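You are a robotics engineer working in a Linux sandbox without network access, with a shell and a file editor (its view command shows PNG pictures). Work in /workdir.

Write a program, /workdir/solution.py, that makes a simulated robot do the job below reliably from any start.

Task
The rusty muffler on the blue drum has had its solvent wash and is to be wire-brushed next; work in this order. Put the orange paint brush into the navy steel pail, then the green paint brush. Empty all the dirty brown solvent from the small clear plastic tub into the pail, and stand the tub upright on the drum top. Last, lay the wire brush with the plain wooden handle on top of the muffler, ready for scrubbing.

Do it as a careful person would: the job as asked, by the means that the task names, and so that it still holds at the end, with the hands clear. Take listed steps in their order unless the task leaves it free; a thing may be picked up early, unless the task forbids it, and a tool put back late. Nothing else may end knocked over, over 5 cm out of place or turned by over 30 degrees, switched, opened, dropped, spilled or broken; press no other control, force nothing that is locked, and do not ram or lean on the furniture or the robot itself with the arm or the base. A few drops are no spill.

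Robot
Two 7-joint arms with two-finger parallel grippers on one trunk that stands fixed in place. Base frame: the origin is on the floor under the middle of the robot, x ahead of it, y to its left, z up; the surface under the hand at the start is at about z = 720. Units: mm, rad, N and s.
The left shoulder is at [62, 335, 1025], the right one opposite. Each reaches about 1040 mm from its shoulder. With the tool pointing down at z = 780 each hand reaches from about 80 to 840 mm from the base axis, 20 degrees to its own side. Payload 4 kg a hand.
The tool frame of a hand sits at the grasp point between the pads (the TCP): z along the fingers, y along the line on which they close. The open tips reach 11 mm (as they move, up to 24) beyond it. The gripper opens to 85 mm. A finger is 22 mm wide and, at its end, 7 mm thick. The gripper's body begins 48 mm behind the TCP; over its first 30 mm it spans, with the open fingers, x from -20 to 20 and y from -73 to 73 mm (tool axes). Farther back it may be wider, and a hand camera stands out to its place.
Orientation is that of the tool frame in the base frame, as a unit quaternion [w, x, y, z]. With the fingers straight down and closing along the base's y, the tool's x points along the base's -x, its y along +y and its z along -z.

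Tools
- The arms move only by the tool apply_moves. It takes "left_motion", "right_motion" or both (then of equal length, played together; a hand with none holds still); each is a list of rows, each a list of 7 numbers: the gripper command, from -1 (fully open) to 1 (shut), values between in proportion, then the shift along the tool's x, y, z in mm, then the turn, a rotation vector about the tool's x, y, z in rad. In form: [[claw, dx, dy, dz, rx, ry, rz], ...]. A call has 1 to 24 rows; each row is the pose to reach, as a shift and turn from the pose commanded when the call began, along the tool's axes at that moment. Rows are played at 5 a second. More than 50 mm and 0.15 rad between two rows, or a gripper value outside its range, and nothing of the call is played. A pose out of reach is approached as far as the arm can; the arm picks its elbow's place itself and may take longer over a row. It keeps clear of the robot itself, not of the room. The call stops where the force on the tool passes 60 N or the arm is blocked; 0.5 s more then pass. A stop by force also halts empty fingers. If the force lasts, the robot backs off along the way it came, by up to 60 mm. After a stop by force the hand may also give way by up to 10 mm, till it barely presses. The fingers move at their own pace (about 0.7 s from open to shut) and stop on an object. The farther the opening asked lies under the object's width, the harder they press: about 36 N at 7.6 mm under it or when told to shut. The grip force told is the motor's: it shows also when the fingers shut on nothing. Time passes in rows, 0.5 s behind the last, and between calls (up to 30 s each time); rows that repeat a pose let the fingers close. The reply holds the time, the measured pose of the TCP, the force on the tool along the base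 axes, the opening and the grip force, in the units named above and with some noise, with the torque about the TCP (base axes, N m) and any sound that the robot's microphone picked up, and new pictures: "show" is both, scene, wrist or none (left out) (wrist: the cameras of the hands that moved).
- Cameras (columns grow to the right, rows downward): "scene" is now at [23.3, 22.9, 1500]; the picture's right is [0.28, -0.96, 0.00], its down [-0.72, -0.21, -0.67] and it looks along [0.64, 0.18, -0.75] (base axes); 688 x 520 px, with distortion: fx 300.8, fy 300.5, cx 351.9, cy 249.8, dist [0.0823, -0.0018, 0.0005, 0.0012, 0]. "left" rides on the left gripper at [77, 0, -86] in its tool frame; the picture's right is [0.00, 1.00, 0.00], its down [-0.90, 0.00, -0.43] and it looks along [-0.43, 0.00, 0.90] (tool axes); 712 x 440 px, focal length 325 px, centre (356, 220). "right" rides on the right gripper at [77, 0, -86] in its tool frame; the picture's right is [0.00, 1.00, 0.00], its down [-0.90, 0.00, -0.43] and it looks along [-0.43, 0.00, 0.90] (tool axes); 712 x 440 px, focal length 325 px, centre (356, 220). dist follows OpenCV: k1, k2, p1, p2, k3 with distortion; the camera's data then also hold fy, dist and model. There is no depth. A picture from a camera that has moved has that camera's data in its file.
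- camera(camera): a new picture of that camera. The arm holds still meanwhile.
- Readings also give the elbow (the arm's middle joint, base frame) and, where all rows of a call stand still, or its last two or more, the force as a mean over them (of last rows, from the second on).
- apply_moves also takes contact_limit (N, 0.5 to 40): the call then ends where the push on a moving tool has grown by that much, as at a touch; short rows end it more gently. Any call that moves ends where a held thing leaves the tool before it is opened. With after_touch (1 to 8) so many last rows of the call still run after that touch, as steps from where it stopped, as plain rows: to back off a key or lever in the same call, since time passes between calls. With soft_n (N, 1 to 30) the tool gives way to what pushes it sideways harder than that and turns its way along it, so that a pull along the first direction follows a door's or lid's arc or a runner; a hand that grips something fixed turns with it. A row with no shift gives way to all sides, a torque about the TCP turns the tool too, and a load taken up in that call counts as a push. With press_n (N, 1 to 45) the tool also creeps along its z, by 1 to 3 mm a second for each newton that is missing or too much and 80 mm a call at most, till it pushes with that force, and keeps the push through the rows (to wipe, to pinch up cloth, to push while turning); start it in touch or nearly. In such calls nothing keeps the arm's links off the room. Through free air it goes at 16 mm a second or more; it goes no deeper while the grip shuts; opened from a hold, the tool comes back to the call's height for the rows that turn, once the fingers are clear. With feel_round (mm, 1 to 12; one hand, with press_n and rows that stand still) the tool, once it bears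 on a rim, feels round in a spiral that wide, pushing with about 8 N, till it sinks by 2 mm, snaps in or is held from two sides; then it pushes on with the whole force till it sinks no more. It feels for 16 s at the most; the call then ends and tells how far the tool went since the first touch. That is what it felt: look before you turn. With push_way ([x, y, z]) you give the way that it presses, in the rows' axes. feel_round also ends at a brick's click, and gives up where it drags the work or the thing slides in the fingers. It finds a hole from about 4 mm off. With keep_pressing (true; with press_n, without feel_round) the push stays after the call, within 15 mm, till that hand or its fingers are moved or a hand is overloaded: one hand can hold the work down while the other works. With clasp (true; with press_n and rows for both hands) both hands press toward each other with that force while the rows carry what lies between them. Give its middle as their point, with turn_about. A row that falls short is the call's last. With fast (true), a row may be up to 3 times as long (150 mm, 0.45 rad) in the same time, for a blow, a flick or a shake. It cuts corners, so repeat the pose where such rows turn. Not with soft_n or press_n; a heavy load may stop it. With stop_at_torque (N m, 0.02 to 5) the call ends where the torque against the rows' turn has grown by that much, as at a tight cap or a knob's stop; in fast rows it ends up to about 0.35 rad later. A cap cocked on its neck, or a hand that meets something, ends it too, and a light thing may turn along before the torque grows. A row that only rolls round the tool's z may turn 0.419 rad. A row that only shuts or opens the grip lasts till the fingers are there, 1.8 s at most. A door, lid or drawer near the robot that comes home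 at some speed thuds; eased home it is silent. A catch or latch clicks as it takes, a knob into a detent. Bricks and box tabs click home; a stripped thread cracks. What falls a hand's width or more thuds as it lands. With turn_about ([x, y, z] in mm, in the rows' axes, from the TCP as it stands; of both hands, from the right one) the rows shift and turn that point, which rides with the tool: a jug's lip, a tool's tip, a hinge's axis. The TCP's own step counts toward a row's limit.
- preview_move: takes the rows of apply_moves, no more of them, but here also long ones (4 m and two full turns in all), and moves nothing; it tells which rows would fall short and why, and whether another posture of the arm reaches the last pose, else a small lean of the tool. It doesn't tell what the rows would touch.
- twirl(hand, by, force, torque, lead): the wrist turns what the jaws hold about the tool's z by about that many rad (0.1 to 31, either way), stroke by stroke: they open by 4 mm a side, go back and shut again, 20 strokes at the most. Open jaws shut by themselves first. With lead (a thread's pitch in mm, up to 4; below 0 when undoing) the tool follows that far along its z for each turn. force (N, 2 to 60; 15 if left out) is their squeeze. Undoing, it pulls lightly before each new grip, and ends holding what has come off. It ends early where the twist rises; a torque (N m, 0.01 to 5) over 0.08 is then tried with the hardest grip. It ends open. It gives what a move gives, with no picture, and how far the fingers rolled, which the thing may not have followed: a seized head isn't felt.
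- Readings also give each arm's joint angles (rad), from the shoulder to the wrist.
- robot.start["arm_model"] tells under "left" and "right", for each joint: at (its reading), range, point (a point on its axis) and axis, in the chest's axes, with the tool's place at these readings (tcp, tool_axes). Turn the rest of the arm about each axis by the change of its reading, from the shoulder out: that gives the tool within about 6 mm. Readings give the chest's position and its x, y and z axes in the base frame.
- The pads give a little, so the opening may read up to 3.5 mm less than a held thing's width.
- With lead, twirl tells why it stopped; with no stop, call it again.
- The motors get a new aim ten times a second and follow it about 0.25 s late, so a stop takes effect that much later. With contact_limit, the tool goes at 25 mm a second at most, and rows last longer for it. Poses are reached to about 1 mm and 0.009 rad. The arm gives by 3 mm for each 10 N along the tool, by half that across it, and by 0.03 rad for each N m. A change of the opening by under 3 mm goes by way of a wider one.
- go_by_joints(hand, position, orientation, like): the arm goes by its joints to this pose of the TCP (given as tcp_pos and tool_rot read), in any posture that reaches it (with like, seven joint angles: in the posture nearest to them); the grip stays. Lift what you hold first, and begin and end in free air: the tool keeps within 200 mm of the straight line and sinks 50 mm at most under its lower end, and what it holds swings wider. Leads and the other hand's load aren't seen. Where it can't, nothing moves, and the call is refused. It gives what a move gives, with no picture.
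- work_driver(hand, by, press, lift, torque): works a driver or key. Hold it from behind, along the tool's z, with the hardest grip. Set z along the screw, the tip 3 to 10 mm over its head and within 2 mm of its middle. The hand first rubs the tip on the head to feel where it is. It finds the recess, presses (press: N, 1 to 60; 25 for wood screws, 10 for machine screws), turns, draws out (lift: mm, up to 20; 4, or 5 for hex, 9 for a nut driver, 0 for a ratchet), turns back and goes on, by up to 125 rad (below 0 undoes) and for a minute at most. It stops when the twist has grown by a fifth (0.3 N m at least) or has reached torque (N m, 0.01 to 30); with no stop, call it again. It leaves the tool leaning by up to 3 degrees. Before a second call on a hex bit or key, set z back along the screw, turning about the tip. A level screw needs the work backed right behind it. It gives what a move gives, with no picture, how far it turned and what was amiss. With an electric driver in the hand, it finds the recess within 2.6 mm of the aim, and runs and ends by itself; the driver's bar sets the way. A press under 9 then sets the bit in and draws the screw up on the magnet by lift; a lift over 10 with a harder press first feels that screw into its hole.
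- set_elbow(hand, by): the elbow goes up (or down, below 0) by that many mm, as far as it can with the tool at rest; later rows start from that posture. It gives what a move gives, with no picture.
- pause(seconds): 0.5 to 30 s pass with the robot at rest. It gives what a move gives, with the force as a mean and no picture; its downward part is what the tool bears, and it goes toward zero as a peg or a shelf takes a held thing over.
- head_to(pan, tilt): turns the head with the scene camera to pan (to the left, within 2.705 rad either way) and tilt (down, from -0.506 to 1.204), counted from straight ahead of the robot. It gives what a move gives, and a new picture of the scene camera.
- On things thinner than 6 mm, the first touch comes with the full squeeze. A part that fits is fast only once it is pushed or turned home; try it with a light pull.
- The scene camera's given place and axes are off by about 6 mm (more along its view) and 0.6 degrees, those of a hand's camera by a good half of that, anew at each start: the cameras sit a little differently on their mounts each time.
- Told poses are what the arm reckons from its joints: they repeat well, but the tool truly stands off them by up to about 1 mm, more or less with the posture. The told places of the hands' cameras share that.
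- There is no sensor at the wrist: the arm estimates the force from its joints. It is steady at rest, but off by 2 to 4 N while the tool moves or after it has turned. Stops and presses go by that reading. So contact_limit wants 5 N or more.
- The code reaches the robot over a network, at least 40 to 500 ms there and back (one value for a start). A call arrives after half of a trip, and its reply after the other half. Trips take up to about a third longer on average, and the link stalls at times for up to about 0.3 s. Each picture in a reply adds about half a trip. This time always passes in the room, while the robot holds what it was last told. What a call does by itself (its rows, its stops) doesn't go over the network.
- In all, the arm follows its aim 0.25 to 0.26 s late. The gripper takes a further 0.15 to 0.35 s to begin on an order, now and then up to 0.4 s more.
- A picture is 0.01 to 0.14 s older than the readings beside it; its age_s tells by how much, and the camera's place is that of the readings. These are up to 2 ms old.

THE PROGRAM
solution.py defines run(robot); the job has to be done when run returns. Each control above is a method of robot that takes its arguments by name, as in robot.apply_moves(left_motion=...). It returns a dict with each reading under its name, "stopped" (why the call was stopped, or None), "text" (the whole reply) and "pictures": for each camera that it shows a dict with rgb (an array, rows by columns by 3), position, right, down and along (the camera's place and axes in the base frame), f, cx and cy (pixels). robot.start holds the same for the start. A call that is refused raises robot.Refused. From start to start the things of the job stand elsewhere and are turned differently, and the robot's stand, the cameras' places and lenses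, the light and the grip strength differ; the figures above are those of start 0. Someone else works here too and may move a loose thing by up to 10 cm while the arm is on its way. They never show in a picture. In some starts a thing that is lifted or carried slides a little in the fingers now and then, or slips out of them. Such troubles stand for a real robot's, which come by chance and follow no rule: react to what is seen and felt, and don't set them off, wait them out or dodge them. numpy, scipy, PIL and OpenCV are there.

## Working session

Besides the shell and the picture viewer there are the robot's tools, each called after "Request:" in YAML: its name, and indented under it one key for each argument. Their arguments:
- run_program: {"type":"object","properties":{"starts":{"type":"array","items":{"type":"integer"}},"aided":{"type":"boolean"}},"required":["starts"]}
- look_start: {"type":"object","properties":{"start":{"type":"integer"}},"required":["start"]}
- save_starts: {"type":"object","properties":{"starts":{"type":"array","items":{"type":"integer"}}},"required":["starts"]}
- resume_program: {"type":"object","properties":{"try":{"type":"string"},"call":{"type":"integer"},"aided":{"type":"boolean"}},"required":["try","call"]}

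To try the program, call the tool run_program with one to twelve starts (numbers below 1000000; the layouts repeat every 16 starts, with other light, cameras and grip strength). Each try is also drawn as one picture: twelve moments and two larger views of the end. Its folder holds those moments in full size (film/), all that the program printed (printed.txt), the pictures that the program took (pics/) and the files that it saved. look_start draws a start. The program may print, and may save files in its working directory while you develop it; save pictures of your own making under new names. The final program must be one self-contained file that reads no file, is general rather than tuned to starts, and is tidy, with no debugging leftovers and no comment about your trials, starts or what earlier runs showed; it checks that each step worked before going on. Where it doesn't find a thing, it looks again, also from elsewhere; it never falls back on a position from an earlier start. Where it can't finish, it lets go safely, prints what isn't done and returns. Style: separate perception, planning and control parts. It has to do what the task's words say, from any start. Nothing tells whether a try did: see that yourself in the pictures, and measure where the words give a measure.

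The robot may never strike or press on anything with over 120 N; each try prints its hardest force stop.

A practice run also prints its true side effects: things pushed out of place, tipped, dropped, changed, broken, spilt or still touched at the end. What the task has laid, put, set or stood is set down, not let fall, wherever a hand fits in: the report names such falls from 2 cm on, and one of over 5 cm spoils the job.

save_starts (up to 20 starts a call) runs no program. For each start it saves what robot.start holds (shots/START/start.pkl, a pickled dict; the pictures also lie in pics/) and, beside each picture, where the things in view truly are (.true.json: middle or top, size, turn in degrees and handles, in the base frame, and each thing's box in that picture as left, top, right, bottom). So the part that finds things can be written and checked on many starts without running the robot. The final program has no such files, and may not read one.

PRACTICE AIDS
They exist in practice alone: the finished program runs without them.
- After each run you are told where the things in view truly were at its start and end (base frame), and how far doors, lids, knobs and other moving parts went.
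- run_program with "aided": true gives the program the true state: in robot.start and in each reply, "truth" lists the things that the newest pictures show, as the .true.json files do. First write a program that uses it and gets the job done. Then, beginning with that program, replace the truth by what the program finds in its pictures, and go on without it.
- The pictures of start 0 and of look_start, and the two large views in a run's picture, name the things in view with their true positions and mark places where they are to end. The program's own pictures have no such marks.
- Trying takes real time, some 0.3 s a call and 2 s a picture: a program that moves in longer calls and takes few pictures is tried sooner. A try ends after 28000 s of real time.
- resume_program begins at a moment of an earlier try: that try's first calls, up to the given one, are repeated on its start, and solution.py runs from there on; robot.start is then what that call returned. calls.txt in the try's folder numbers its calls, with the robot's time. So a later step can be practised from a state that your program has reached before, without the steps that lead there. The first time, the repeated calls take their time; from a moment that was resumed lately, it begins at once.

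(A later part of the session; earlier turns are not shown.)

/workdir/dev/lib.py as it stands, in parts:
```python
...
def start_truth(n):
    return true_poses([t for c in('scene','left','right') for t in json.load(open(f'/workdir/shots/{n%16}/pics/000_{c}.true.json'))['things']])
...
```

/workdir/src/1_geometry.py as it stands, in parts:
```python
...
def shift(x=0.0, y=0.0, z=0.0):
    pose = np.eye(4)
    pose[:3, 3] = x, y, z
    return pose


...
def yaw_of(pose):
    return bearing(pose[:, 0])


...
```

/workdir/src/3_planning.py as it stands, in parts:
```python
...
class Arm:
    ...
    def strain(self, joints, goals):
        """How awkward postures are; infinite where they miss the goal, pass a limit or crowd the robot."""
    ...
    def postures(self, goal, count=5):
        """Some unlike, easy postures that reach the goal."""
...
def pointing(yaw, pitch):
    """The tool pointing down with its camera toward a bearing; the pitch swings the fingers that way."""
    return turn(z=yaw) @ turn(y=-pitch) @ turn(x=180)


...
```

```bash
cd /workdir; cat src/3_planning.py src/4_control.py
```

```text
# ======================================================================================
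# Planning
# ======================================================================================

SAFE_Z = 1030.0                 # an empty hand may swing freely at this height
ROOM = 6.0                      # the least gap that a plan leaves to anything


class Arm:
    """An arm's kinematics, for stacks of joint angles (n, 7)."""
    LEVER = 300.0               # weighs lengths against angles

    def __init__(self, start, side):
        model = start["arm_model"][side]
        chest = shift(*start["chest position"])
        chest[:3, :3] = np.transpose(start["chest axes"])
        self.side = side
        self.home = np.array(model["at"])
        self.low, self.high = np.transpose(model["range"])
        self.points = carry(chest, model["point"])
        self.axes = np.array(model["axis"]) @ chest[:3, :3].T
        self.axes /= np.linalg.norm(self.axes, axis=1, keepdims=True)
        self.crosses = [np.cross(np.eye(3), axis) for axis in self.axes]
        self.tool = chest @ shift(*model["tcp"])
        self.tool[:3, :3] = Rotation.from_matrix(chest[:3, :3] @ np.transpose(model["tool_axes"])).as_matrix()
        self.shoulder = self.points[1]

    def bearing_to(self, pose):
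        return bearing(pose[:3, 3] - self.shoulder)

    def forward(self, joints):
        """The tool's poses, and the joints' points and axes."""
        rotation, offset = np.tile(np.eye(3), (len(joints), 1, 1)), np.zeros((len(joints), 3))
        points, axes = [], []
        for point, axis, cross, angle in zip(self.points, self.axes, self.crosses, (joints - self.home).T):
            points.append(rotation @ point + offset)
            axes.append(rotation @ axis)
            angle = angle[:, None, None]
            rotation = rotation @ (np.eye(3) + np.sin(angle) * cross + (1 - np.cos(angle)) * (cross @ cross))
            offset = points[-1] - rotation @ point
        moved = np.tile(np.eye(4), (len(joints), 1, 1))
        moved[:, :3, :3], moved[:, :3, 3] = rotation, offset
        return moved @ self.tool, np.stack(points, 1), np.stack(axes, 1)

    def toward(self, joints, goals, rounds):
        """Goes toward the goals by the least joint motion, as the real arm does."""
        for _ in range(rounds):
            tool, points, axes = self.forward(joints)
            twist = Rotation.from_matrix(goals[..., :3, :3] @ np.swapaxes(tool[:, :3, :3], 1, 2)).as_rotvec()
            error = np.c_[(goals[..., :3, 3] - tool[:, :3, 3]) / self.LEVER, twist]
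            slopes = np.concatenate([np.cross(axes, tool[:, None, :3, 3] - points) / self.LEVER, axes], 2)
            step = (slopes @ np.linalg.solve(np.swapaxes(slopes, 1, 2) @ slopes + 5e-4 * np.eye(6), error[..., None]))
            joints = joints + step[..., 0] / np.maximum(1, 2 * np.abs(step).max(1))
        return joints

    def strain(self, joints, goals):
        """How awkward postures are; infinite where they miss the goal, pass a limit or crowd the robot."""
        tool, points, _ = self.forward(joints)
        gap, twist = apart(tool, goals)
        margin = np.minimum(joints - self.low, self.high - joints).min(1)
        elbow, wrist = points[:, 3], points[:, 5]
        parts = np.stack([elbow, (elbow + wrist) / 2, wrist, (wrist + tool[:, :3, 3]) / 2, tool[:, :3, 3]], 1)
        posts = np.array([[0, 0], self.shoulder[:2] * [1, -1]])         # the trunk and the other shoulder
        room = np.linalg.norm(parts[:, :, None, :2] - posts, axis=-1).min((1, 2))
        strain = (np.maximum(0, 1 - margin / 0.6) ** 2 * 3 + np.maximum(0, 300 - room) / 100
                  + np.maximum(0, 1150 - elbow[:, 2]) / 100 + np.maximum(0, 0.3 - np.abs(joints[:, 5])))
        possible = (gap < 3) & (twist < 1) & (margin > 0.08) & (room > 190) & (elbow[:, 2] > 980)
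        return np.where(possible, strain, np.inf)

    def postures(self, goal, count=5):
        """Some unlike, easy postures that reach the goal."""
        joints = np.random.default_rng(0).uniform(self.low, self.high, (80, 7)) * [0.4, 0.6, 0.4, 1, 0.4, 1, 1]
        joints = wrapped(self.toward(joints, goal, 25), 2 * np.pi)
        costs = self.strain(joints, goal) + 0.2 * np.abs(joints[:, [0, 2, 4]]).sum(1)
        chosen = []
        for index in np.argsort(costs)[:np.isfinite(costs).sum()]:
            if all(np.abs(joints[index] - other).max() > 0.5 for other in chosen):
                chosen.append(joints[index])
        return chosen[:count]

    def path_costs(self, joints, paths):
        """What it takes to follow paths (n, k, 4, 4) from these postures; infinite where the arm can't."""
        joints = np.array(joints, float)
        worst, travel = np.zeros(len(joints)), np.zeros(len(joints))
        for a, b in zip(np.swapaxes(paths, 0, 1), np.swapaxes(paths, 0, 1)[1:]):
            gap, twist = apart(a, b)
            steps = int(max(gap.max() / 50, twist.max() / 10)) + 1
            for step in range(1, steps + 1):
                live = np.isfinite(worst)
                if not live.any():
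                    return worst
                goals = blend(a[live], b[live], step / steps)
                reached = self.toward(joints[live], goals, 3)
                travel[live] += np.abs(reached - joints[live]).max(1)
                worst[live] = np.maximum(worst[live], self.strain(reached, goals))
                joints[live] = reached
        return worst + 0.05 * travel


@dataclass
class Option:
    """One way to do a step: the tool's path, how little it is liked, and what the step needs to know of it."""
    arm: Arm
    path: list
    cost: float = 0.0
    choice: object = None
    joints: np.ndarray = field(default=None, repr=False)      # the posture to begin in


def cheapest(options):
    """Of options that have their first postures, the best that the arms can follow, or None."""
    best, least = None, np.inf
    for arm in dict.fromkeys(option.arm for option in options):
        own = [option for option in options if option.arm is arm]
        costs = arm.path_costs([option.joints for option in own], np.array([option.path for option in own]))
        costs += [option.cost for option in own]
        if costs.min() < least:
            best, least = own[costs.argmin()], costs.min()
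    return best


def best_from_here(options, pose, joints):
    return cheapest([Option(option.arm, [pose] + option.path, option.cost, option.choice, joints)
                     for option in options])


def best_from_any_posture(options):
    postures, placed = {}, []
    for option in options:
        key = option.arm, option.path[0].tobytes()
        if key not in postures:
            postures[key] = option.arm.postures(option.path[0])
        placed += [Option(option.arm, option.path, option.cost + 0.05 * rank, option.choice, joints)
                   for rank, joints in enumerate(postures[key])]
    return cheapest(placed)


def pointing(yaw, pitch):
    """The tool pointing down with its camera toward a bearing; the pitch swings the fingers that way."""
    return turn(z=yaw) @ turn(y=-pitch) @ turn(x=180)


def viewpoint(point, yaw, pitch, distance):
    """The tool's pose from which its camera sees a point in the part of the picture that the fingers leave free."""
    sight = CAMERA_MOUNT @ turn(x=12) @ shift(z=distance)
    return shift(*point) @ pointing(yaw, pitch) @ shift(*-sight[:3, 3])


def view_options(arm, point, distance, yaws):
    options = []
    for yaw, pitch in product(yaws, (15, 0, 30, 42, 54)):
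        pose = viewpoint(point, yaw, pitch, distance)
        options.append(Option(arm, [at_height(pose, max(SAFE_Z, pose[2, 3])), pose], abs(pitch - 15) / 30))
    return options


def placed(pose, spheres):
    return np.c_[carry(pose, spheres[:, :3]), spheres[:, 3]]


def gap_between(spheres, others):
    if not len(others):
        return np.inf
    distances = np.linalg.norm(spheres[:, None, :3] - others[:, :3], axis=-1)
    return (distances - spheres[:, 3:] - others[:, 3]).min()


def gap_to_wall(spheres, rim, inner, outer):
    """The gap between spheres and the round wall under a rim."""
    half = (outer - inner) / 2
    local = spheres[:, :3] - rim[:3, 3]
    beside = np.maximum(np.abs(np.linalg.norm(local[:, :2], axis=1) - inner - half) - half, 0)
    return (np.hypot(beside, np.maximum(local[:, 2] - 2, 0)) - spheres[:, 3]).min()


def crowding(gap, liked=20.0):
    return max(0.0, 1 - gap / liked)


def muffler_spheres():
    half_x, half_y, radius = MUFFLER_HALF
    box = [(x * (half_x - radius), y * (half_y - radius), 0, radius + 3)
           for x, y in product(np.linspace(-1, 1, 5), repeat=2)]
    pipe = np.vstack([np.linspace(a, b, 5) for a, b in zip(MUFFLER_PIPE, MUFFLER_PIPE[1:])])
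    return np.vstack([box, np.insert(pipe, 2, 0, axis=1)])


def wire_brush_spheres():
    return np.array([(x, 0, WIRE_HEIGHT - 13, 15) for x in np.linspace(-105, 105, 15)])


def tub_spheres():
    points = np.vstack([edges(rectangle(*TUB_FOOT, 4), 15), edges(rectangle(*TUB_RIM, TUB_RIM_Z / 2), 15),
                        edges(rectangle(*TUB_RIM, TUB_RIM_Z), 15)])[:, :3]
    return np.c_[points, np.full(len(points), 3.0)]


def pick_path(grip):
    return [at_height(backed_off(grip, 150), SAFE_Z), backed_off(grip, 110), grip]


def backed_off(grip, distance):
    """The pose above a grip, and part of the way back along the fingers."""
    return shift(*(grip[:3, 2] * [-0.8, -0.8, 0] + [0, 0, 1]) * distance) @ grip


# ---- Paint brushes

BRUSH_OPENING, BRUSH_RELEASE = 50.0, 36.0
BRUSH_CARRY_Z = PAIL_RIM_Z + 70


def brush_grasp(lean):
    """Pinches the neck with the fingertips just off the bench and the camera over the handle."""
    tool = pointing(180, -lean)
    corner_drop = 11 * abs(np.sin(np.radians(lean)))
    return shift(z=1 + corner_drop - BRUSH_HALF_THICKNESS) @ tool @ shift(z=-PINCH_DEPTH)


def brush_rests(brush, grasp, inside):
    """Ways (cost, pose in the pail's frame) to stand a brush on its bristles with its handle on the wall.

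    The spheres of what is inside already are in the pail's frame, too.
    """
    length = brush.foot - brush.profile[0][0]
    rests = []
    for lean_to, aside, slope in product(range(0, 360, 20), (-26, 26), (52, 60)):
        span = min(length, (PAIL_RIM_Z - PAIL_FLOOR_Z) / np.sin(np.radians(slope))) * np.cos(np.radians(slope))
        wall = np.sqrt(PAIL_INNER ** 2 - (abs(aside) + 10) ** 2)
        rest = (turn(z=lean_to) @ shift(wall - span - 3, aside, PAIL_FLOOR_Z - PAIL_RIM_Z + 2) @ turn(z=180)
                @ turn(y=slope) @ shift(-brush.foot, 0, BRUSH_HALF_THICKNESS))
        hand = placed(rest @ grasp, hand_spheres(BRUSH_RELEASE))
        both = np.vstack([hand, placed(rest, brush.spheres())])
        gap = min(gap_to_wall(hand, np.eye(4), PAIL_INNER, PAIL_OUTER),
                  *(gap_between(both + [0, 0, lift, 0], inside) for lift in range(0, 150, 25)))
        if gap > 0:
            rests.append((2 * crowding(gap) + (slope - 52) / 20, rest))
    return rests


def brush_carry_options(arm, pose, grasp, pail, rests):
    """Paths from where a brush lies or is held, over the rim and down to a rest."""
    options = []
    start = np.r_[pose[:2, 3], max(pose[2, 3], BRUSH_CARRY_Z)]
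    for cost, rest in rests:
        above = brush_above(pail @ rest)
        slope = np.degrees(np.arcsin(-rest[2, 0]))
        short_way = wrapped(yaw_of(above) - yaw_of(pose))
        for swing in (short_way, short_way - np.copysign(360, short_way)):
            if abs(swing) < 250:
                over = [shift(*start + share * (above[:3, 3] - start)) @ turn(z=yaw_of(pose) + share * swing)
                        @ turn(y=share ** 2 * slope) for share in np.linspace(0, 1, 5)]
                options.append(Option(arm, [step @ grasp for step in over + [pail @ rest]], cost, rest))
    return options


def brush_above(rest):
    """The brush's pose over its rest, with the bristles clear of the rim."""
    return shift(z=PAIL_RIM_Z - PAIL_FLOOR_Z + 35) @ rest


def brush_pick_options(arms, brush, pose, pail, inside, around):
    options = []
    for lean in (15, 25, 5, -5):
        grasp = brush_grasp(lean)
        hand = np.vstack([placed(step, hand_spheres(BRUSH_OPENING)) for step in pick_path(pose @ grasp)[1:]])
        gap = min(gap_to_wall(hand, pail, PAIL_INNER, PAIL_OUTER), gap_between(hand, around))
        if gap > 0:
            rests = brush_rests(brush, grasp, inside)
            options += [Option(arm, pick_path(pose @ grasp) + way.path,
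                               way.cost + crowding(gap) + abs(lean - 15) / 25, grasp)
                        for arm in arms for way in brush_carry_options(arm, pose, grasp, pail, rests)]
    return options


# ---- The tub

TUB_OPENING = 32.0
TILTS = (0, 15, 30, 45, 55, 65, 75, 85, 95, 105, 118)
TILT_BEFORE_FLOW = TILTS.index(45)


@dataclass
class TubHold:
    grasp: np.ndarray
    lip: np.ndarray             # the frame of the corner to pour over, with x leading out of the tub


def tub_holds():
    """Ways (cost, hold) to pinch a wall, with the hand leaning back along that wall."""
    bite = 11.5
    for quarter, side, pitch, along in product(range(4), (-1, 1), (45, 35, 52), (-5, -25)):
        half_x, half_y = TUB_RIM[::-1] if quarter % 2 else TUB_RIM
        frame = turn(z=90 * quarter)
        wall = shift(along, side * half_y, TUB_RIM_Z) @ turn(x=-side * TUB_TAPER)
        lip = shift(half_x - 2, -side * (half_y - 2), TUB_RIM_Z) @ turn(z=-side * 45)
        yield (quarter % 2 + abs(pitch - 45) / 20 + abs(along) / 50,
               TubHold(frame @ wall @ shift(z=-bite) @ pointing(0, pitch), frame @ lip))


def pour_path(hold, pail, heading, top):
    """The tool's poses for each tilt: the lip stays over the pail's middle and the tub above the given top."""
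    tool = inverse(hold.lip) @ hold.grasp
    corners = carry(inverse(hold.lip), np.vstack([rectangle(*TUB_FOOT), rectangle(*TUB_RIM, TUB_RIM_Z)]))
    path = []
    for tilt in TILTS:
        lip = turn(z=heading - bearing((turn(y=tilt) @ tool)[:, 2]))
        lowest = carry(turn(y=tilt), corners)[:, 2].min()
        height = top + np.interp(tilt, (0, 55), (30, 5)) - lowest
        path.append(shift(*pail[:2, 3], height) @ lip @ shift(x=-10) @ turn(y=tilt) @ tool)
    return path


def tub_lift_path(grip, top):
    """Straight off the drum, then back toward the robot and up over everything."""
    return [shift(z=25) @ grip, shift(z=25) @ backed_off(grip, top + 10 - BENCH_Z)]


def pour_options(arm, hold, pail, top):
    headings = arm.bearing_to(pail) + np.array([0, -12, 12, -24, 24, -36])
    return [Option(arm, pour_path(hold, pail, heading, top), 0.0, heading) for heading in headings]


def tub_pick_options(arms, tub, pail, top, around):
    options = []
    for (cost, hold), arm in product(tub_holds(), arms):
        grip = tub @ hold.grasp
        gap = gap_between(placed(grip, hand_spheres(TUB_OPENING)), around)
        if gap > 0 and abs(wrapped(bearing(grip[:, 2]) - arm.bearing_to(grip))) < 70:
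            options += [Option(arm, pick_path(grip) + tub_lift_path(grip, top) + way.path,
                               cost + 2 * crowding(gap, 30), hold) for way in pour_options(arm, hold, pail, top)]
    return options


def tub_stand_options(arm, origin, grasp, drum, around, top):
    """Paths down to free places on the drum near where the tub stood."""
    options = []
    for x, y in product((0, -8, 8, -20, 20, -40, 40, -70, 70, -100, 100), repeat=2):
        stand = shift(x, y) @ origin
        foot = carry(stand, rectangle(*TUB_FOOT)) - drum[:3, 3]
        spheres = np.vstack([placed(stand, tub_spheres()), placed(stand @ grasp, hand_spheres(TUB_OPENING))])
        gap = min(DRUM_INNER - np.linalg.norm(foot[:, :2], axis=1).max(), gap_between(spheres, around))
        if gap > -5:
            options.append(Option(arm, tub_lift_path(stand @ grasp, top)[::-1] + [stand @ grasp],
                                  4 * crowding(gap, 16) + np.hypot(x, y) / 20, stand))
    return options


# ---- The wire brush

WIRE_OPENING = 56.0


def wire_lay_options(arm, grip, grasp, muffler):
    """Paths that lay the brush bristles down on the muffler's box, with its weight over the middle."""
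    lift = muffler[2, 3] + MUFFLER_HALF[2] + 50 - (grip @ inverse(grasp))[2, 3]
    options = []
    for swing in range(-120, 121, 10):
        rest = (shift(z=MUFFLER_HALF[2]) @ turn(z=yaw_of(grip @ inverse(grasp)) + swing - yaw_of(muffler))
                @ shift(x=-30))
        tool = muffler @ rest @ grasp
        options.append(Option(arm, [shift(z=max(lift, 0)) @ grip, shift(z=50) @ tool, tool], 0.0, rest))
    return options


def wire_pick_options(arms, brush, muffler, drum, around):
    options = []
    for arm, along, yaw, pitch in product(arms, (-60, -80, -30, 10), (0, 180), (45, 52, 35, 20)):
        grasp = shift(along, 0, WIRE_HEIGHT - 7) @ pointing(yaw, pitch) @ shift(z=-9)
        grip = brush @ grasp
        hand = placed(grip, hand_spheres(WIRE_OPENING))
        gap = min(gap_between(hand, around), gap_to_wall(hand, drum, DRUM_INNER, DRUM_OUTER))
        if gap > -3:
            options += [Option(arm, pick_path(grip) + way.path,
                               2 * crowding(gap, 8) + abs(pitch - 45) / 25 + abs(along + 40) / 100, grasp)
                        for way in wire_lay_options(arm, grip, grasp, muffler)]
    return options


# ======================================================================================
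# Control
# ======================================================================================

FULL_OPENING = 85.0
MOST_ROWS = 24
BRISK, STEADY, GENTLE, POURING = (30, 5.0), (20, 3.0), (6, 1.5), (10, 1.0)      # mean mm and degrees for each row
TOUCH_FORCE = 6.0


class Hand:
    """Moves one hand and keeps its newest readings."""

    def __init__(self, robot, side):
        self.robot, self.side = robot, side
        self.arm = Arm(robot.start, side)
        self.readings = robot.start
        self.correction = None          # of the camera's pose, once it is known
        self.asked_opening = FULL_OPENING
        self.held_width = None          # the opening on what the fingers hold

    @property
    def pose(self):
        pose = shift(*self.readings[f"{self.side}_tcp_pos"])
        pose[:3, :3] = Rotation.from_quat(np.roll(self.readings[f"{self.side}_tool_rot"], -1)).as_matrix()
        return pose

    @property
    def joints(self):
        return np.array(self.readings[f"{self.side}_joint angles"])

    @property
    def opening(self):
        return self.readings[f"{self.side}_opening"]

    def look(self):
        picture = self.robot.camera(camera=self.side)["pictures"][self.side]
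        return View(picture, np.eye(4) if self.correction is None else self.correction, self.opening)

    def best(self, options):
        return best_from_here(options, self.pose, self.joints)

    def _play(self, poses, **limits):
        """Plays one row for each pose. Gives why the call was stopped, or None."""
        steps = inverse(self.pose) @ np.array(poses)
        claw = np.full(len(steps), 1 - 2 * self.asked_opening / FULL_OPENING)
        rows = np.c_[claw, steps[:, :3, 3], Rotation.from_matrix(steps[:, :3, :3]).as_rotvec()].round(5)
        self.readings = self.robot.apply_moves(**{f"{self.side}_motion": rows.tolist()}, **limits)
        if self.held_width is not None and self.opening < 0.35 * self.held_width:
            self.held_width = None
            raise Slipped("it slipped out of the fingers")
        return self.readings["stopped"]

    def _follow(self, path, pace, **limits):
        """Goes through the path's poses, easing in and out of each call. Gives why it was stopped, or None."""
        keys = np.array([self.pose] + list(path))
        gaps, twists = apart(keys[:-1], keys[1:])
        marks = np.r_[0, np.cumsum(np.maximum(gaps / pace[0], twists / pace[1]) + 1e-6)]
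        calls = int(np.ceil(marks[-1] / MOST_ROWS))
        times = np.linspace(0, 1, max(2, int(np.ceil(marks[-1] / calls))) + 1)[1:]
        for call in range(calls):
            places = np.interp((call + times ** 2 * (3 - 2 * times)) / calls * marks[-1], marks, range(len(marks)))
            legs = np.minimum(places.astype(int), len(keys) - 2)
            poses = [blend(keys[leg], keys[leg + 1], place - leg) for leg, place in zip(legs, places)]
            stopped = self._play(poses, **limits)
            if stopped:
                return stopped
            if not close_to(self.pose, poses[-1], 12, 4):
                raise Setback(f"the {self.side} arm fell short")
        return None

    def move(self, *path, pace=BRISK):
        stopped = self._follow(path, pace)
        if stopped:
            raise Setback(stopped)

    def feel_to(self, goal, force=TOUCH_FORCE):
        """Creeps to the goal or to a touch, and gives the distance that is left.

        The force reading wanders, so a stop counts as a touch only if the next try gets no farther.
        """
        left = np.inf
        for _ in range(4):
            stopped = self._follow([goal], GENTLE if apart(self.pose, goal)[0] > 45 else (2, 1), contact_limit=force)
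            before, left = left, apart(self.pose, goal)[0]
            if not stopped or before - left < 4 or left < 14:
                break
        return left

    def swing(self, pose, joints):
        """Takes the empty hand through free air to a pose, in the given posture."""
        self.rise()
        turned = np.roll(Rotation.from_matrix(pose[:3, :3]).as_quat(), 1)
        try:
            self.readings = self.robot.go_by_joints(hand=self.side, position=pose[:3, 3].tolist(),
                                                    orientation=turned.tolist(), like=joints.tolist())
        except self.robot.Refused:
            self.move(pose)
        if not close_to(self.pose, pose, 12, 4):
            raise Setback(f"the {self.side} arm didn't get there")

    def rise(self):
        lift = SAFE_Z - self.pose[2, 3]
        if lift > 10:
            inward = -turn(z=self.arm.bearing_to(self.pose))[:2, 0]
            up = shift(z=min(lift, 50)) @ self.pose
            way = self.best([Option(self.arm, [up, shift(*inward * back, lift) @ self.pose], abs(back) / 200)
                             for back in (0, 60, 120, -60)])
            self.move(*(way.path[1:] if way else [shift(*inward * 60, lift) @ self.pose]))

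    def open_to(self, opening):
        if opening != self.asked_opening:
            self.asked_opening, self.held_width = opening, None
            self._play([self.pose] * 2)

    def grip(self, narrowest, widest):
        """Shuts the fingers on a thing whose width lies in this range."""
        self.open_to(0.0)
        self.wait(0.4)
        if not narrowest <= self.opening <= widest:
            raise Setback(f"the fingers shut to {self.opening} mm")
        self.held_width = self.opening

    def wait(self, seconds):
        self._play([self.pose] * round(5 * seconds))
```

```bash
cd /workdir; cat src/5_job.py dev/trace.py dev/build.sh dev/lib.py dev/t7.py
```

```text
# ======================================================================================
# The job
# ======================================================================================

ATTEMPTS = 5


class Job:
    def __init__(self, robot):
        self.robot = robot
        self.hands = {side: Hand(robot, side) for side in ("left", "right")}
        self.arms = [hand.arm for hand in self.hands.values()]
        self.seen = {}                  # the newest pose of each outline
        self.in_pail = {}               # the spheres of each brush in the pail, in the pail's frame
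        self.parked = set()

    # ---- Looking

    def update(self, view, outline):
        """Takes a thing's pose from a view, if it shows there."""
        pose = locate(view, outline, self.seen.get(outline))
        if pose is None and outline in self.seen:
            pose = locate(view, outline)
        if pose is not None:
            self.seen[outline] = pose if outline.period else shift(*pose[:3, 3])
        return pose is not None

    def head_view(self, area, aside=0):
        middle = np.array([np.mean(area[:2]), np.mean(area[2:]) + aside, BENCH_Z])
        sight = middle - self.robot.start["pictures"]["scene"]["position"]
        reply = self.robot.head_to(pan=float(np.arctan2(sight[1], sight[0])),
                                   tilt=float(np.arctan2(-sight[2], np.hypot(*sight[:2]))))
        return View(reply["pictures"]["scene"])

    def view_of(self, hand, point, distance, turns=(0, -30, 30, -60, 60)):
        """Takes the empty hand to where it sees a point, and looks."""
        yaws = hand.arm.bearing_to(shift(*point)) + np.array(turns)
        self.begin(view_options(hand.arm, point, distance, yaws), "no view of the place")
        hand.open_to(FULL_OPENING)
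        return hand.look()

    def find(self, outline):
        """Looks for a thing: where it was last, then with the head, then from all over its area."""
        def views():
            x0, x1, y0, y1 = outline.area
            if outline not in self.seen:
                self.update(self.head_view(outline.area), outline)
            places = [self.seen[outline][:3, 3]] * 2 if outline in self.seen else []
            places += [(x0 + (x1 - x0) * x, y0 + (y1 - y0) * y, outline.z)
                       for x, y in ((0.45, 0.3), (0.45, 0.7), (0.3, 0.5), (0.6, 0.5))]
            for count, place in enumerate(places):
                hand = self.hands["left" if place[1] > 200 else "right"]
                yield self.view_of(hand, place, *((380, (0, -25, 25)) if count % 2 == 0 else (440, (-45, 45, 20))))

        if not any(self.update(view, outline) for view in views()):
            raise Failure(f"the {outline.name} can't be found")

    def calibrate(self, hand):
        """Finds how the hand's camera sits, from views of the bench from several sides."""
        side = np.sign(hand.arm.shoulder[1])
        point = (540, 110 + 130 * side, BENCH_Z)
        views = []
        for yaw, pitch in ((-125, -8), (-55, 30), (20, 0), (110, 0)):
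            pose = viewpoint(point, side * yaw, pitch, 400)
            self.begin([Option(hand.arm, [at_height(pose, SAFE_Z)] * 2)], "no view of the bench")
            views.append(hand.look())
        hand.correction = mount_correction(views)
        for view in views:
            view.pose = view.told if hand.correction is None else view.told @ hand.correction
        return views

    def survey(self):
        self.update(View(self.robot.start["pictures"]["scene"]), DRUM)
        views = [view for hand in self.hands.values() for view in self.calibrate(hand)]
        for outline in (PAIL, *OUTLINES.values()):
            if not any(self.update(view, outline) for view in views[::-1]):
                self.find(outline)

    # ---- Moving

    def other(self, hand):
        return self.hands["left" if hand.side == "right" else "right"]

    def park(self, hand):
        """Takes a hand out of the other's way, to where its camera overlooks the bench."""
        if hand not in self.parked:
            side = np.sign(hand.arm.shoulder[1])
            pose = shift(420, 80 + 580 * side, 1170) @ pointing(90 * side, -15)
            hand.swing(pose, hand.arm.postures(pose)[0])
            hand.open_to(FULL_OPENING)
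            self.parked.add(hand)

    def begin(self, options, complaint):
        """Chooses an option, and takes its empty hand to the second pose of the path."""
        option = best_from_any_posture(options)
        if option is None:
            raise Failure(complaint)
        hand = self.hands[option.arm.side]
        self.park(self.other(hand))
        self.parked.discard(hand)
        hand.swing(option.path[0], option.joints)
        if not close_to(*option.path[:2], 1, 1):
            hand.move(option.path[1])
        return hand, option.choice

    def close_in(self, hand, outline, grasp, opening):
        """Brings the open fingers round a thing, with a fresh look at each stage."""
        stages, stage = (110, 45, 0), 0
        hand.open_to(opening)
        for _ in range(10):
            before = self.seen[outline]
            pose = locate(hand.look(), outline, before, least_in_sight=0.2)
            if pose is None and stage == 0:
                raise Setback(f"the {outline.name} isn't where it was")
            self.seen[outline] = before if pose is None else pose
            grip = self.seen[outline] @ grasp
            if pose is None or not close_to(pose, before, 12, 8):
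                stage = 0
                way = hand.best([Option(hand.arm, [backed_off(before @ grasp, stages[0])] + pick_path(grip)[1:])])
                if way is None or not close_to(self.seen[outline], before, 30, 15):
                    raise Setback(f"the {outline.name} has moved")
                hand.move(*way.path[1:3])
            elif stages[stage] == 0:
                if not close_to(hand.pose, grip, 2.5, 2):
                    hand.feel_to(at_height(grip, hand.pose[2, 3]))
                return
            else:
                stage += 1
                if stages[stage]:
                    hand.move(backed_off(grip, stages[stage]), pace=STEADY)
                elif hand.feel_to(grip) > 5:
                    raise Setback(f"the fingers met something at the {outline.name}")
        raise Setback(f"the {outline.name} doesn't stay in place")

    def let_go(self, hand, opening):
        """Opens the fingers a little and draws them off the thing."""
        hand.open_to(opening)
        drawn = hand.pose @ shift(z=-25)
        hand.move(drawn, pace=GENTLE)

    # ---- The paint brushes

    def inside(self):
        return np.vstack([np.zeros((0, 4)), *self.in_pail.values()])

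    def put_brush(self, brush):
        outline = OUTLINES[brush]
        options = brush_pick_options(self.arms, brush, self.seen[outline], self.seen[PAIL], self.inside(),
                                     np.zeros((0, 4)))
        hand, grasp = self.begin(options, "no hand can take it to the pail")
        self.close_in(hand, outline, grasp, BRUSH_OPENING)
        hand.grip(8, 32)
        grasp = shift(x=(inverse(self.seen[outline]) @ hand.pose)[0, 3] - grasp[0, 3]) @ grasp
        hand.look()
        hand.move(shift(z=40) @ hand.pose, pace=GENTLE)
        hand.look()
        rests = brush_rests(brush, grasp, self.inside())
        way = hand.best(brush_carry_options(hand.arm, hand.pose @ inverse(grasp), grasp, self.seen[PAIL], rests))
        hand.move(*way.path[1:-1], pace=STEADY)
        for lift in (90, 25, 0):
            self.update(hand.look(), PAIL)
            rest = self.seen[PAIL] @ way.choice
            if lift == 90:
                hand.move(brush_above(rest) @ grasp, pace=STEADY)
            hand.feel_to(shift(z=lift) @ rest @ grasp)
        hand.look()
        self.let_go(hand, BRUSH_RELEASE)
        hand.move(at_height(hand.pose, PAIL_RIM_Z + 110), pace=STEADY)
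        self.in_pail[brush] = placed(way.choice, brush.spheres())
        view = self.view_of(hand, self.seen[PAIL][:3, 3], 300, range(0, 360, 60))
        if not (self.update(view, PAIL) and shows_in_pail(view, brush, self.seen[PAIL])):
            raise Setback("it doesn't show in the pail")

    # ---- The tub

    def on_drum(self, but):
        shapes = {MUFFLER: muffler_spheres, WIRE_BRUSH: wire_brush_spheres, TUB: tub_spheres}
        return np.vstack([placed(self.seen[outline], shape()) for outline, shape in shapes.items()
                          if outline is not but and outline in self.seen])

    def survey_drum(self, outlines):
        if DRUM not in self.seen:
            self.find(DRUM)
        view = self.view_of(self.hands["right"], self.seen[DRUM][:3, 3] + [-20, -90, 0], 420, (0, -15))
        missing = [outline for outline in (DRUM, *outlines) if not self.update(view, outline)]
        for outline in missing:
            self.find(outline)

    def empty_tub(self):
        self.survey_drum((MUFFLER, WIRE_BRUSH, SOLVENT))
        top = PAIL_RIM_Z + max(20, self.inside()[:, 2:].sum(1).max())
        options = tub_pick_options(self.arms, self.seen[SOLVENT], self.seen[PAIL], top, self.on_drum(TUB))
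        hand, hold = self.begin(options, "no hand can take the tub to the pail")
        self.close_in(hand, SOLVENT, hold.grasp, TUB_OPENING)
        hand.grip(1.2, 8)
        hand.look()
        lifted, away = tub_lift_path(hand.pose, top)
        hand.move(lifted, pace=GENTLE)
        hand.look()
        hand.move(away, pace=STEADY)
        self.update(self.other(hand).look(), PAIL)
        way = hand.best(pour_options(hand.arm, hold, self.seen[PAIL], top))
        hand.move(way.path[1], pace=STEADY)
        hand.look()
        hand.move(*way.path[2:TILT_BEFORE_FLOW + 2], pace=STEADY)
        hand.look()
        self.update(self.other(hand).look(), PAIL)
        path = pour_path(hold, self.seen[PAIL], way.choice, top)
        hand.move(path[TILT_BEFORE_FLOW], pace=GENTLE)
        hand.move(*path[TILT_BEFORE_FLOW:7], pace=POURING)
        hand.look()
        self.other(hand).look()
        hand.move(*path[7:], pace=POURING)
        hand.wait(4)
        hand.look()
        hand.move(*path[::-1], pace=STEADY)
        hand.move(away, pace=STEADY)
        view = hand.look()
        way = hand.best(tub_stand_options(hand.arm, self.seen[SOLVENT], hold.grasp, self.seen[DRUM],
                                          self.on_drum(TUB), top))
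        hand.move(*way.path[1:-1], pace=STEADY)
        hand.look()
        hand.feel_to(shift(z=-8) @ way.path[-1])
        self.let_go(hand, TUB_OPENING)
        hand.move(backed_off(way.path[-1], 110), pace=STEADY)
        self.seen[TUB] = way.choice
        print(self.update(hand.look(), TUB))

    # ---- The wire brush

    def lay_wire_brush(self):
        self.survey_drum((MUFFLER, WIRE_BRUSH))
        options = wire_pick_options(self.arms, self.seen[WIRE_BRUSH], self.seen[MUFFLER], self.seen[DRUM],
                                    self.on_drum(WIRE_BRUSH))
        hand, grasp = self.begin(options, "no hand can take it to the muffler")
        self.close_in(hand, WIRE_BRUSH, grasp, WIRE_OPENING)
        hand.grip(14, 34)
        hand.look()
        way = hand.best(wire_lay_options(hand.arm, hand.pose, grasp, self.seen[MUFFLER]))
        hand.move(way.path[1], pace=(12, 2))
        hand.look()
        hand.move(way.path[2], pace=STEADY)
        self.update(hand.look(), MUFFLER)
        tool = self.seen[MUFFLER] @ way.choice @ grasp
        hand.move(shift(z=30) @ tool, pace=GENTLE)
        hand.feel_to(shift(z=-8) @ tool)
        self.let_go(hand, WIRE_OPENING)
        hand.move(backed_off(tool, 110), pace=STEADY)
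        hand.look()
        self.view_of(hand, self.seen[MUFFLER][:3, 3], 330)


def run(robot):
    job = Job(robot)
    job.survey()
    for step in (lambda: job.put_brush(ORANGE), lambda: job.put_brush(GREEN), job.empty_tub, job.lay_wire_brush):
        for _ in range(2):
            try:
                step()
                break
            except Setback as setback:
                print(setback)
                if "has moved" not in str(setback):
                    return


# ---- practice tracer
import time as _time, json as _json, traceback as _tb
_log=open('log.txt','w',buffering=1); _vw=open('views.jsonl','w',buffering=1); _S={'n':0,'truth':{}, 't':0}
def _L(*a): print(*a,file=_log)
def _P(p): return 'None' if p is None else f"[{p[0,3]:.1f} {p[1,3]:.1f} {p[2,3]:.1f} yaw {yaw_of(p):.1f} slope {np.degrees(np.arcsin(np.clip(-p[2,0],-1,1))):.1f}]"
class _R:
    def __init__(s,r): s.r=r; s.start=r.start; s.Refused=r.Refused; s.last=r.start
    def __getattr__(s,n):
        def f(**k):
            _S['n']+=1
            try: r=getattr(s.r,n)(**k)
            except s.r.Refused as e: _L(_S['n'],n,'REFUSED',e); raise
            h=k.get('hand') or ('left' if 'left_motion' in k else 'right')
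            if n in('apply_moves','go_by_joints'):
                s.last=r
                snd=[l for l in r['text'].split('\n') if 'sound' in l or 'heard' in l]
                _L(_S['n'],r['time'],h[0].upper(),'J' if n[0]=='g' else ('F' if 'contact_limit' in k else 'M')+str(len(k[h+'_motion'])),r[h+'_tcp_pos'],'op',r[h+'_opening'],'f',r[h+'_ft_force'],'q',np.round(r[h+'_joint angles'],1).tolist(),('STOP '+r['stopped'][:90]) if r['stopped'] else '',*snd)
            else: _L(_S['n'],n,k)
            for t in r.get('truth') or []:
                v=(t['centre'],t['yaw'],t['tilt'],t['foot_top_z'])
                if _S['truth'].get(t['name'],v)!=v: _L('      T',t['name'],*v)
                _S['truth'][t['name']]=v
            for c,p in (r.get('pictures') or {}).items():
                print(_json.dumps({'call':_S['n'],'cam':c,'pos':list(map(float,p['position'])),'opening':s.last.get(c+'_opening'),'tcp':s.last.get(c+'_tcp_pos'),'rot':s.last.get(c+'_tool_rot'),'truth':r.get('truth'),'where':[x.name for x in _tb.extract_stack() if 'solution' in x.filename][2:-1]}),file=_vw)
            return r
        return f
def _wrap(name,show):
    g=globals(); o=g[name]
    def w(*a,**k):
        t=_time.process_time(); r=o(*a,**k); _L('   >',name,show(a,r),f'{_time.process_time()-t:.1f}s'); return r
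    g[name]=w
def _q(v,o,p):
    if p is None: return ''
    f=fit(v,o,p); return f' {f[2]:.2f}/{f[1]:.2f}'
_wrap('locate',lambda a,r:a[1].name+' '+_P(r)+_q(a[0],a[1],r if r is not None else (a[2] if len(a)>2 else None)))
_wrap('mount_correction',lambda a,r:'None' if r is None else _json.dumps(np.r_[r[:3,3],np.degrees(Rotation.from_matrix(r[:3,:3]).as_rotvec())].round(3).tolist()))
_wrap('cheapest',lambda a,r:f'{len(a[0])} '+('None' if r is None else f'{r.arm.side} cost {r.cost:.2f}+{r.arm.path_costs([r.joints],np.array([r.path]))[0]:.2f} end {_P(r.path[-1])}'))
for _n in ('shows_in_pail','held_pose','solvent_left'):
    if _n in globals(): _wrap(_n,lambda a,r:_P(r) if isinstance(r,np.ndarray) else str(r))
_run=run
def run(robot):
    t=_time.time()
    try: _run(_R(robot))
    finally: _L('real',round(_time.time()-t))
#!/bin/bash
cd /workdir; cat src/*.py > solution.py; [ "$1" = clean ] || cat dev/trace.py >> solution.py; python3 -m py_compile solution.py && wc -l solution.py
import glob,json,pickle,time,sys
from cam import load
exec(''.join(open(f).read() for f in sorted(glob.glob('/workdir/src/*.py'))))
np.set_printoptions(precision=1,suppress=True,linewidth=170)
def true_poses(things):
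    o={}
    for t in things:
        x,y,z=t['centre'];n=t['name'];T=shift(x,y,0)@turn(z=t['yaw'])
        if 'orange' in n:o[OUTLINES[ORANGE]]=T@shift(-13.5,0,z)
        if 'green' in n:o[OUTLINES[GREEN]]=T@shift(-6,0,z)
        if 'pail' in n:o[PAIL]=shift(x,y,PAIL_RIM_Z)
        if 'tub' in n:o[SOLVENT]=o[TUB]=T@turn(z=90)@shift(z=z-29)
        if 'wire' in n:o[WIRE_BRUSH]=T@shift(z=z-18)
        if 'muff' in n:o[MUFFLER]=T@turn(z=66)@shift(4,-47,754.5)@turn(z=24);o[DRUM]=shift(x+31,y-36,DRUM_RIM_Z)
    return o
def start_truth(n):
    return true_poses([t for c in('scene','left','right') for t in json.load(open(f'/workdir/shots/{n%16}/pics/000_{c}.true.json'))['things']])
def err(o,p,t):
    if p is None: return 'None'
    d=inverse(t)@p
    return f"({d[0,3]:.1f},{d[1,3]:.1f},{wrapped(yaw_of(d),o.period) if o.period else 0:.1f})"
def draw(v,items,mask=True):
    im=v.rgb.copy()
    if mask: cv2.drawContours(im,cv2.findContours(v.free,cv2.RETR_LIST,cv2.CHAIN_APPROX_NONE)[0],-1,(255,0,255),1)
    for o,p in items:
        if p is not None:
            for u,w in v.pixels(carry(p,o.edges[:,:3])): cv2.circle(im,(int(u*16),int(w*16)),16,(255,0,0) if o is not OUTLINES[ORANGE] else (0,255,255),-1,cv2.LINE_AA,4)
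    return im
from lib import *
st=pickle.load(open('shots/0/start.pkl','rb'));arms=[Arm(st,s) for s in('left','right')]
def show(n,ops):
    t=time.time();r=best_from_any_posture(ops)
    if r is None: print('  ',n,len(ops),'NONE');return
    print('  ',n,len(ops),r.arm.side,f'{r.cost:.2f}+{r.arm.path_costs([r.joints],np.array([r.path]))[0]:.2f}',r.joints,r.path[min(2,len(r.path)-1)][:3,3],round(yaw_of(r.path[-1])),f'{time.time()-t:.1f}s');return r
if __name__=='__main__':
  for a in arms:
    side=np.sign(a.shoulder[1]);point=(540,110+130*side,720)
    for yaw,pitch in ((-125, -8), (-55, 30), (20, 0), (110, 0)): show('cal',[Option(a,[at_height(viewpoint(point,side*yaw,pitch,400),SAFE_Z)]*2)])
    print(a.postures(shift(420, 80 + 580 * side, 1170) @ pointing(90 * side, -15))[:1])
  for n in (0,2,3,7):
    tr=start_truth(n);print(n);E=np.zeros((0,4))
    t=time.time();ops=brush_pick_options(arms,ORANGE,tr[OUTLINES[ORANGE]],tr[PAIL],E,E);print(time.time()-t)
    r=show('or',ops)
    ins=placed(inverse(tr[PAIL])@r.path[-1]@inverse(r.choice),ORANGE.spheres())
    show('gr',brush_pick_options(arms,GREEN,tr[OUTLINES[GREEN]],tr[PAIL],ins,E))
    m=placed(tr[MUFFLER],muffler_spheres())
    show('view',view_options(arms[1],tr[DRUM][:3,3]+[-20,-90,0],420,arms[1].bearing_to(tr[DRUM])+np.array([0,-15])))
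    show('tub',tub_pick_options(arms,tr[TUB],tr[PAIL],920,np.vstack([m,placed(tr[WIRE_BRUSH],wire_brush_spheres())])))
    show('wire',wire_pick_options(arms,tr[WIRE_BRUSH],tr[MUFFLER],tr[DRUM],np.vstack([m,placed(tr[TUB],tub_spheres())])))
```

View /workdir/start0/pics/000_scene.png

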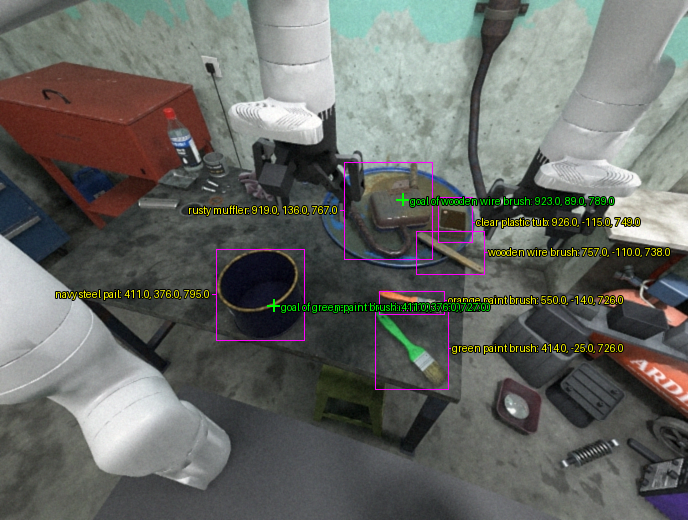

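```bash
cd /workdir; cat > dev/t8.py <<'E'
from t7 import *
for a in arms:
    side=np.sign(a.shoulder[1])
    print(a.side,a.low,a.high)
    for x,y,z,p in ((420,580,1170,-15),(400,540,1150,-10),(420,560,1150,-10),(440,560,1130,-12),(380,600,1120,-15)):
        po=shift(x,80+y*side,z)@pointing(90*side,p)
        r=a.postures(po)
        print(x,y,z,p,r[:1],a.strain(np.array(r),po) if r else None)
for n in range(16):
    tr=start_truth(n)
    print(n,*[f"{o.name[:6]} {tr[o][:2,3].round()} {yaw_of(tr[o]):.0f}" for o in (PAIL,OUTLINES[ORANGE],OUTLINES[GREEN],TUB,WIRE_BRUSH,MUFFLER) if o in tr])
E
PYTHONPATH=dev python3 dev/t8.py; nproc
```

```text
2Traceback (most recent call last):
  File "/workdir/dev/t8.py", line 1, in <module>
    from t7 import *
  File "/workdir/dev/t7.py", line 1, in <module>
    from lib import *
  File "/workdir/dev/lib.py", line 2, in <module>
    from cam import load
  File "/workdir/dev/cam.py", line 1, in <module>
    import json,numpy as np,cv2
ModuleNotFoundError: No module named 'cv2'
```

```bash
cd /workdir; python3 dev/t8.py
```

```text
left [-3.1 -2.2 -3.1  0.  -3.1 -2.  -3.1] [3.1 2.2 3.1 2.5 3.1 2.  3.1]
420 580 1170 -15 [] None
400 540 1150 -10 [array([-0.8,  0.4, -0. ,  1. , -0.1,  1.8, -0.8])] [1.3 1.3 1.5 1.3 1.5]
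420 560 1150 -10 [array([-0.9,  0.5, -0.1,  0.9, -0.1,  1.9, -0.9])] [1.6 1.9 1.8 1.9 2. ]
440 560 1130 -12 [array([-0.8,  0.6, -0.1,  0.8, -0.1,  1.9, -0.9])] [1.6 1.6 1.9 1.8 1.9]
380 600 1120 -15 [array([-1. ,  0.6, -0.1,  0.9, -0.1,  1.9, -0.7])] [1.7 1.8 2.1 1.8 1.9]
right [-3.1 -2.2 -3.1  0.  -3.1 -2.  -3.1] [3.1 2.2 3.1 2.5 3.1 2.  3.1]
420 580 1170 -15 [array([-0.8,  0.3, -0.2,  1.1, -0.2,  1.8, -1.1])] [1.3 1.2 1.5 1.2 1.5]
400 540 1150 -10 [array([-0.5,  0.2,  0. ,  1.3, -0.2,  1.7, -1.1])] [0.6 0.5 0.7 0.8 0.5]
420 560 1150 -10 [array([-0.5,  0.2,  0. ,  1.3, -0.2,  1.7, -1.1])] [0.7 0.6 0.8 0.6 1.2]
440 560 1130 -12 [array([-0.6,  0.3, -0.1,  1.3, -0.2,  1.7, -1.1])] [0.5 0.4 0.6 0.4 1. ]
380 600 1120 -15 [array([-0.8,  0.3, -0.1,  1.4, -0.2,  1.7, -0.9])] [0.5 0.4 0.7 0.4 0.9]
0 pail [411. 376.] 0 orange [550.  -0.] -90 green  [418. -20.] -126 tub [ 926. -115.] 1 wire b [ 757. -110.] 62 muffle [923.  89.] 24
1 pail [347. 379.] 0 orange [471. -24.] -82 green  [400. -16.] -90 tub [ 876. -115.] 1 wire b [ 707. -110.] 62 muffle [873.  89.] 24
2 pail [372. 306.] 0 orange [ 511. -125.] 107 green  [339. -82.] -81 tub [ 876. -165.] 1 wire b [ 707. -160.] 62 muffle [873.  39.] 24
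3 pail [412. 428.] 0 orange [500.  50.] -90 green  [352.  -6.] -137 tub [876. -65.] 1 wire b [707. -60.] 62 muffle [873. 139.] 24
4 pail [376. 344.] 0 orange [477.  95.] -93 green  [353. -23.] -104 tub [876. -65.] 1 wire b [707. -60.] 62 muffle [873. 139.] 24
5 pail [466. 328.] 0 orange [521.  -2.] -107 green  [417. -77.] -99 tub [ 926. -115.] 1 wire b [ 757. -110.] 62 muffle [923.  89.] 24
6 pail [435. 330.] 0 orange [547.  54.] 78 green  [453. -72.] -86 tub [ 926. -115.] 1 wire b [ 757. -110.] 62 muffle [923.  89.] 24
7 pail [383. 301.] 0 orange [312. -54.] 90 green  [449. -66.] 70 tub [ 876. -115.] 1 wire b [ 707. -110.] 62 muffle [873.  89.] 24
8 pail [413. 348.] 0 orange [517.  58.] -94 green  [400. -16.] -90 tub [ 876. -115.] 1 wire b [ 707. -110.] 62 muffle [873.  89.] 24
9 pail [418. 276.] 0 orange [519. -69.] 74 green  [396. -66.] -101 tub [ 926. -115.] 1 wire b [ 757. -110.] 62 muffle [923.  89.] 24
10 pail [448. 253.] 0 orange [550.  -0.] -90 green  [418. -69.] -124 tub [ 926. -115.] 1 wire b [ 757. -110.] 62 muffle [923.  89.] 24
11 pail [347. 184.] 0 orange [500.  -0.] -90 green  [344. -34.] -21 tub [ 876. -114.] 1 wire b [ 707. -110.] 62 muffle [873.  89.] 24
12 pail [405. 245.] 0 orange [500.  -0.] -90 green  [345. -86.] 28 tub [ 876. -115.] 1 wire b [ 707. -110.] 62 muffle [873.  89.] 24
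13 pail [361. 271.] 0 orange [500.  -0.] -90 green  [417. -43.] 108 tub [ 876. -114.] 1 wire b [ 707. -110.] 62 muffle [873.  89.] 24
14 pail [377. 314.] 0 orange [485. -74.] -80 green  [318.   0.] 75 tub [ 876. -114.] 1 wire b [ 707. -110.] 62 muffle [873.  89.] 24
15 pail [400. 259.] 0 orange [445. -28.] -81 green  [334. -47.] -83 tub [ 876. -114.] 1 wire b [ 707. -110.] 62 muffle [873.  89.] 24
```

```bash
cd /workdir; sed -i 's/pose = shift(420, 80 + 580 \* side, 1170) @ pointing(90 \* side, -15)/pose = shift(400, 80 + 540 * side, 1140) @ pointing(90 * side, -8)/' src/5_job.py; dev/build.sh
```

```text
1233 solution.py
```

Request:
run_program:
  starts: [0]
  aided: true

```text
start 0: the program ran to its end; ended at 351 s after 159 calls; force stops 0; side effects: orange paint brush was let fall 5 cm into its place; picture: runs/007_start0/film.png
truly, at the start (base frame, mm): orange paint brush middle [550.0, -14.0, 726.0], turned -90.0 degrees; navy steel pail middle [411.0, 376.0, 795.0], turned -142.0 degrees; green paint brush middle [414.0, -25.0, 726.0], turned -126.0 degrees; clear plastic tub middle [926.0, -115.0, 749.0], turned -89.0 degrees; wooden wire brush middle [757.0, -110.0, 738.0], turned 62.0 degrees; rusty muffler middle [919.0, 136.0, 767.0], turned -66.0 degrees
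truly, at the end (base frame, mm): orange paint brush middle [402.0, 376.0, 753.0], turned -81.0 degrees; navy steel pail middle [411.0, 376.0, 795.0], turned -142.0 degrees; green paint brush middle [404.0, 383.0, 811.0], turned -90.0 degrees; clear plastic tub middle [947.0, -105.0, 749.0], turned -88.0 degrees; wooden wire brush middle [906.0, 70.0, 804.0], turned 52.0 degrees; rusty muffler middle [919.0, 136.0, 767.0], turned -66.0 degrees; dirty old bolt middle [908.0, 338.0, 727.0], turned -70.0 degrees; dirty old bolt middle [938.0, 367.0, 727.0], turned -8.0 degrees
True
```

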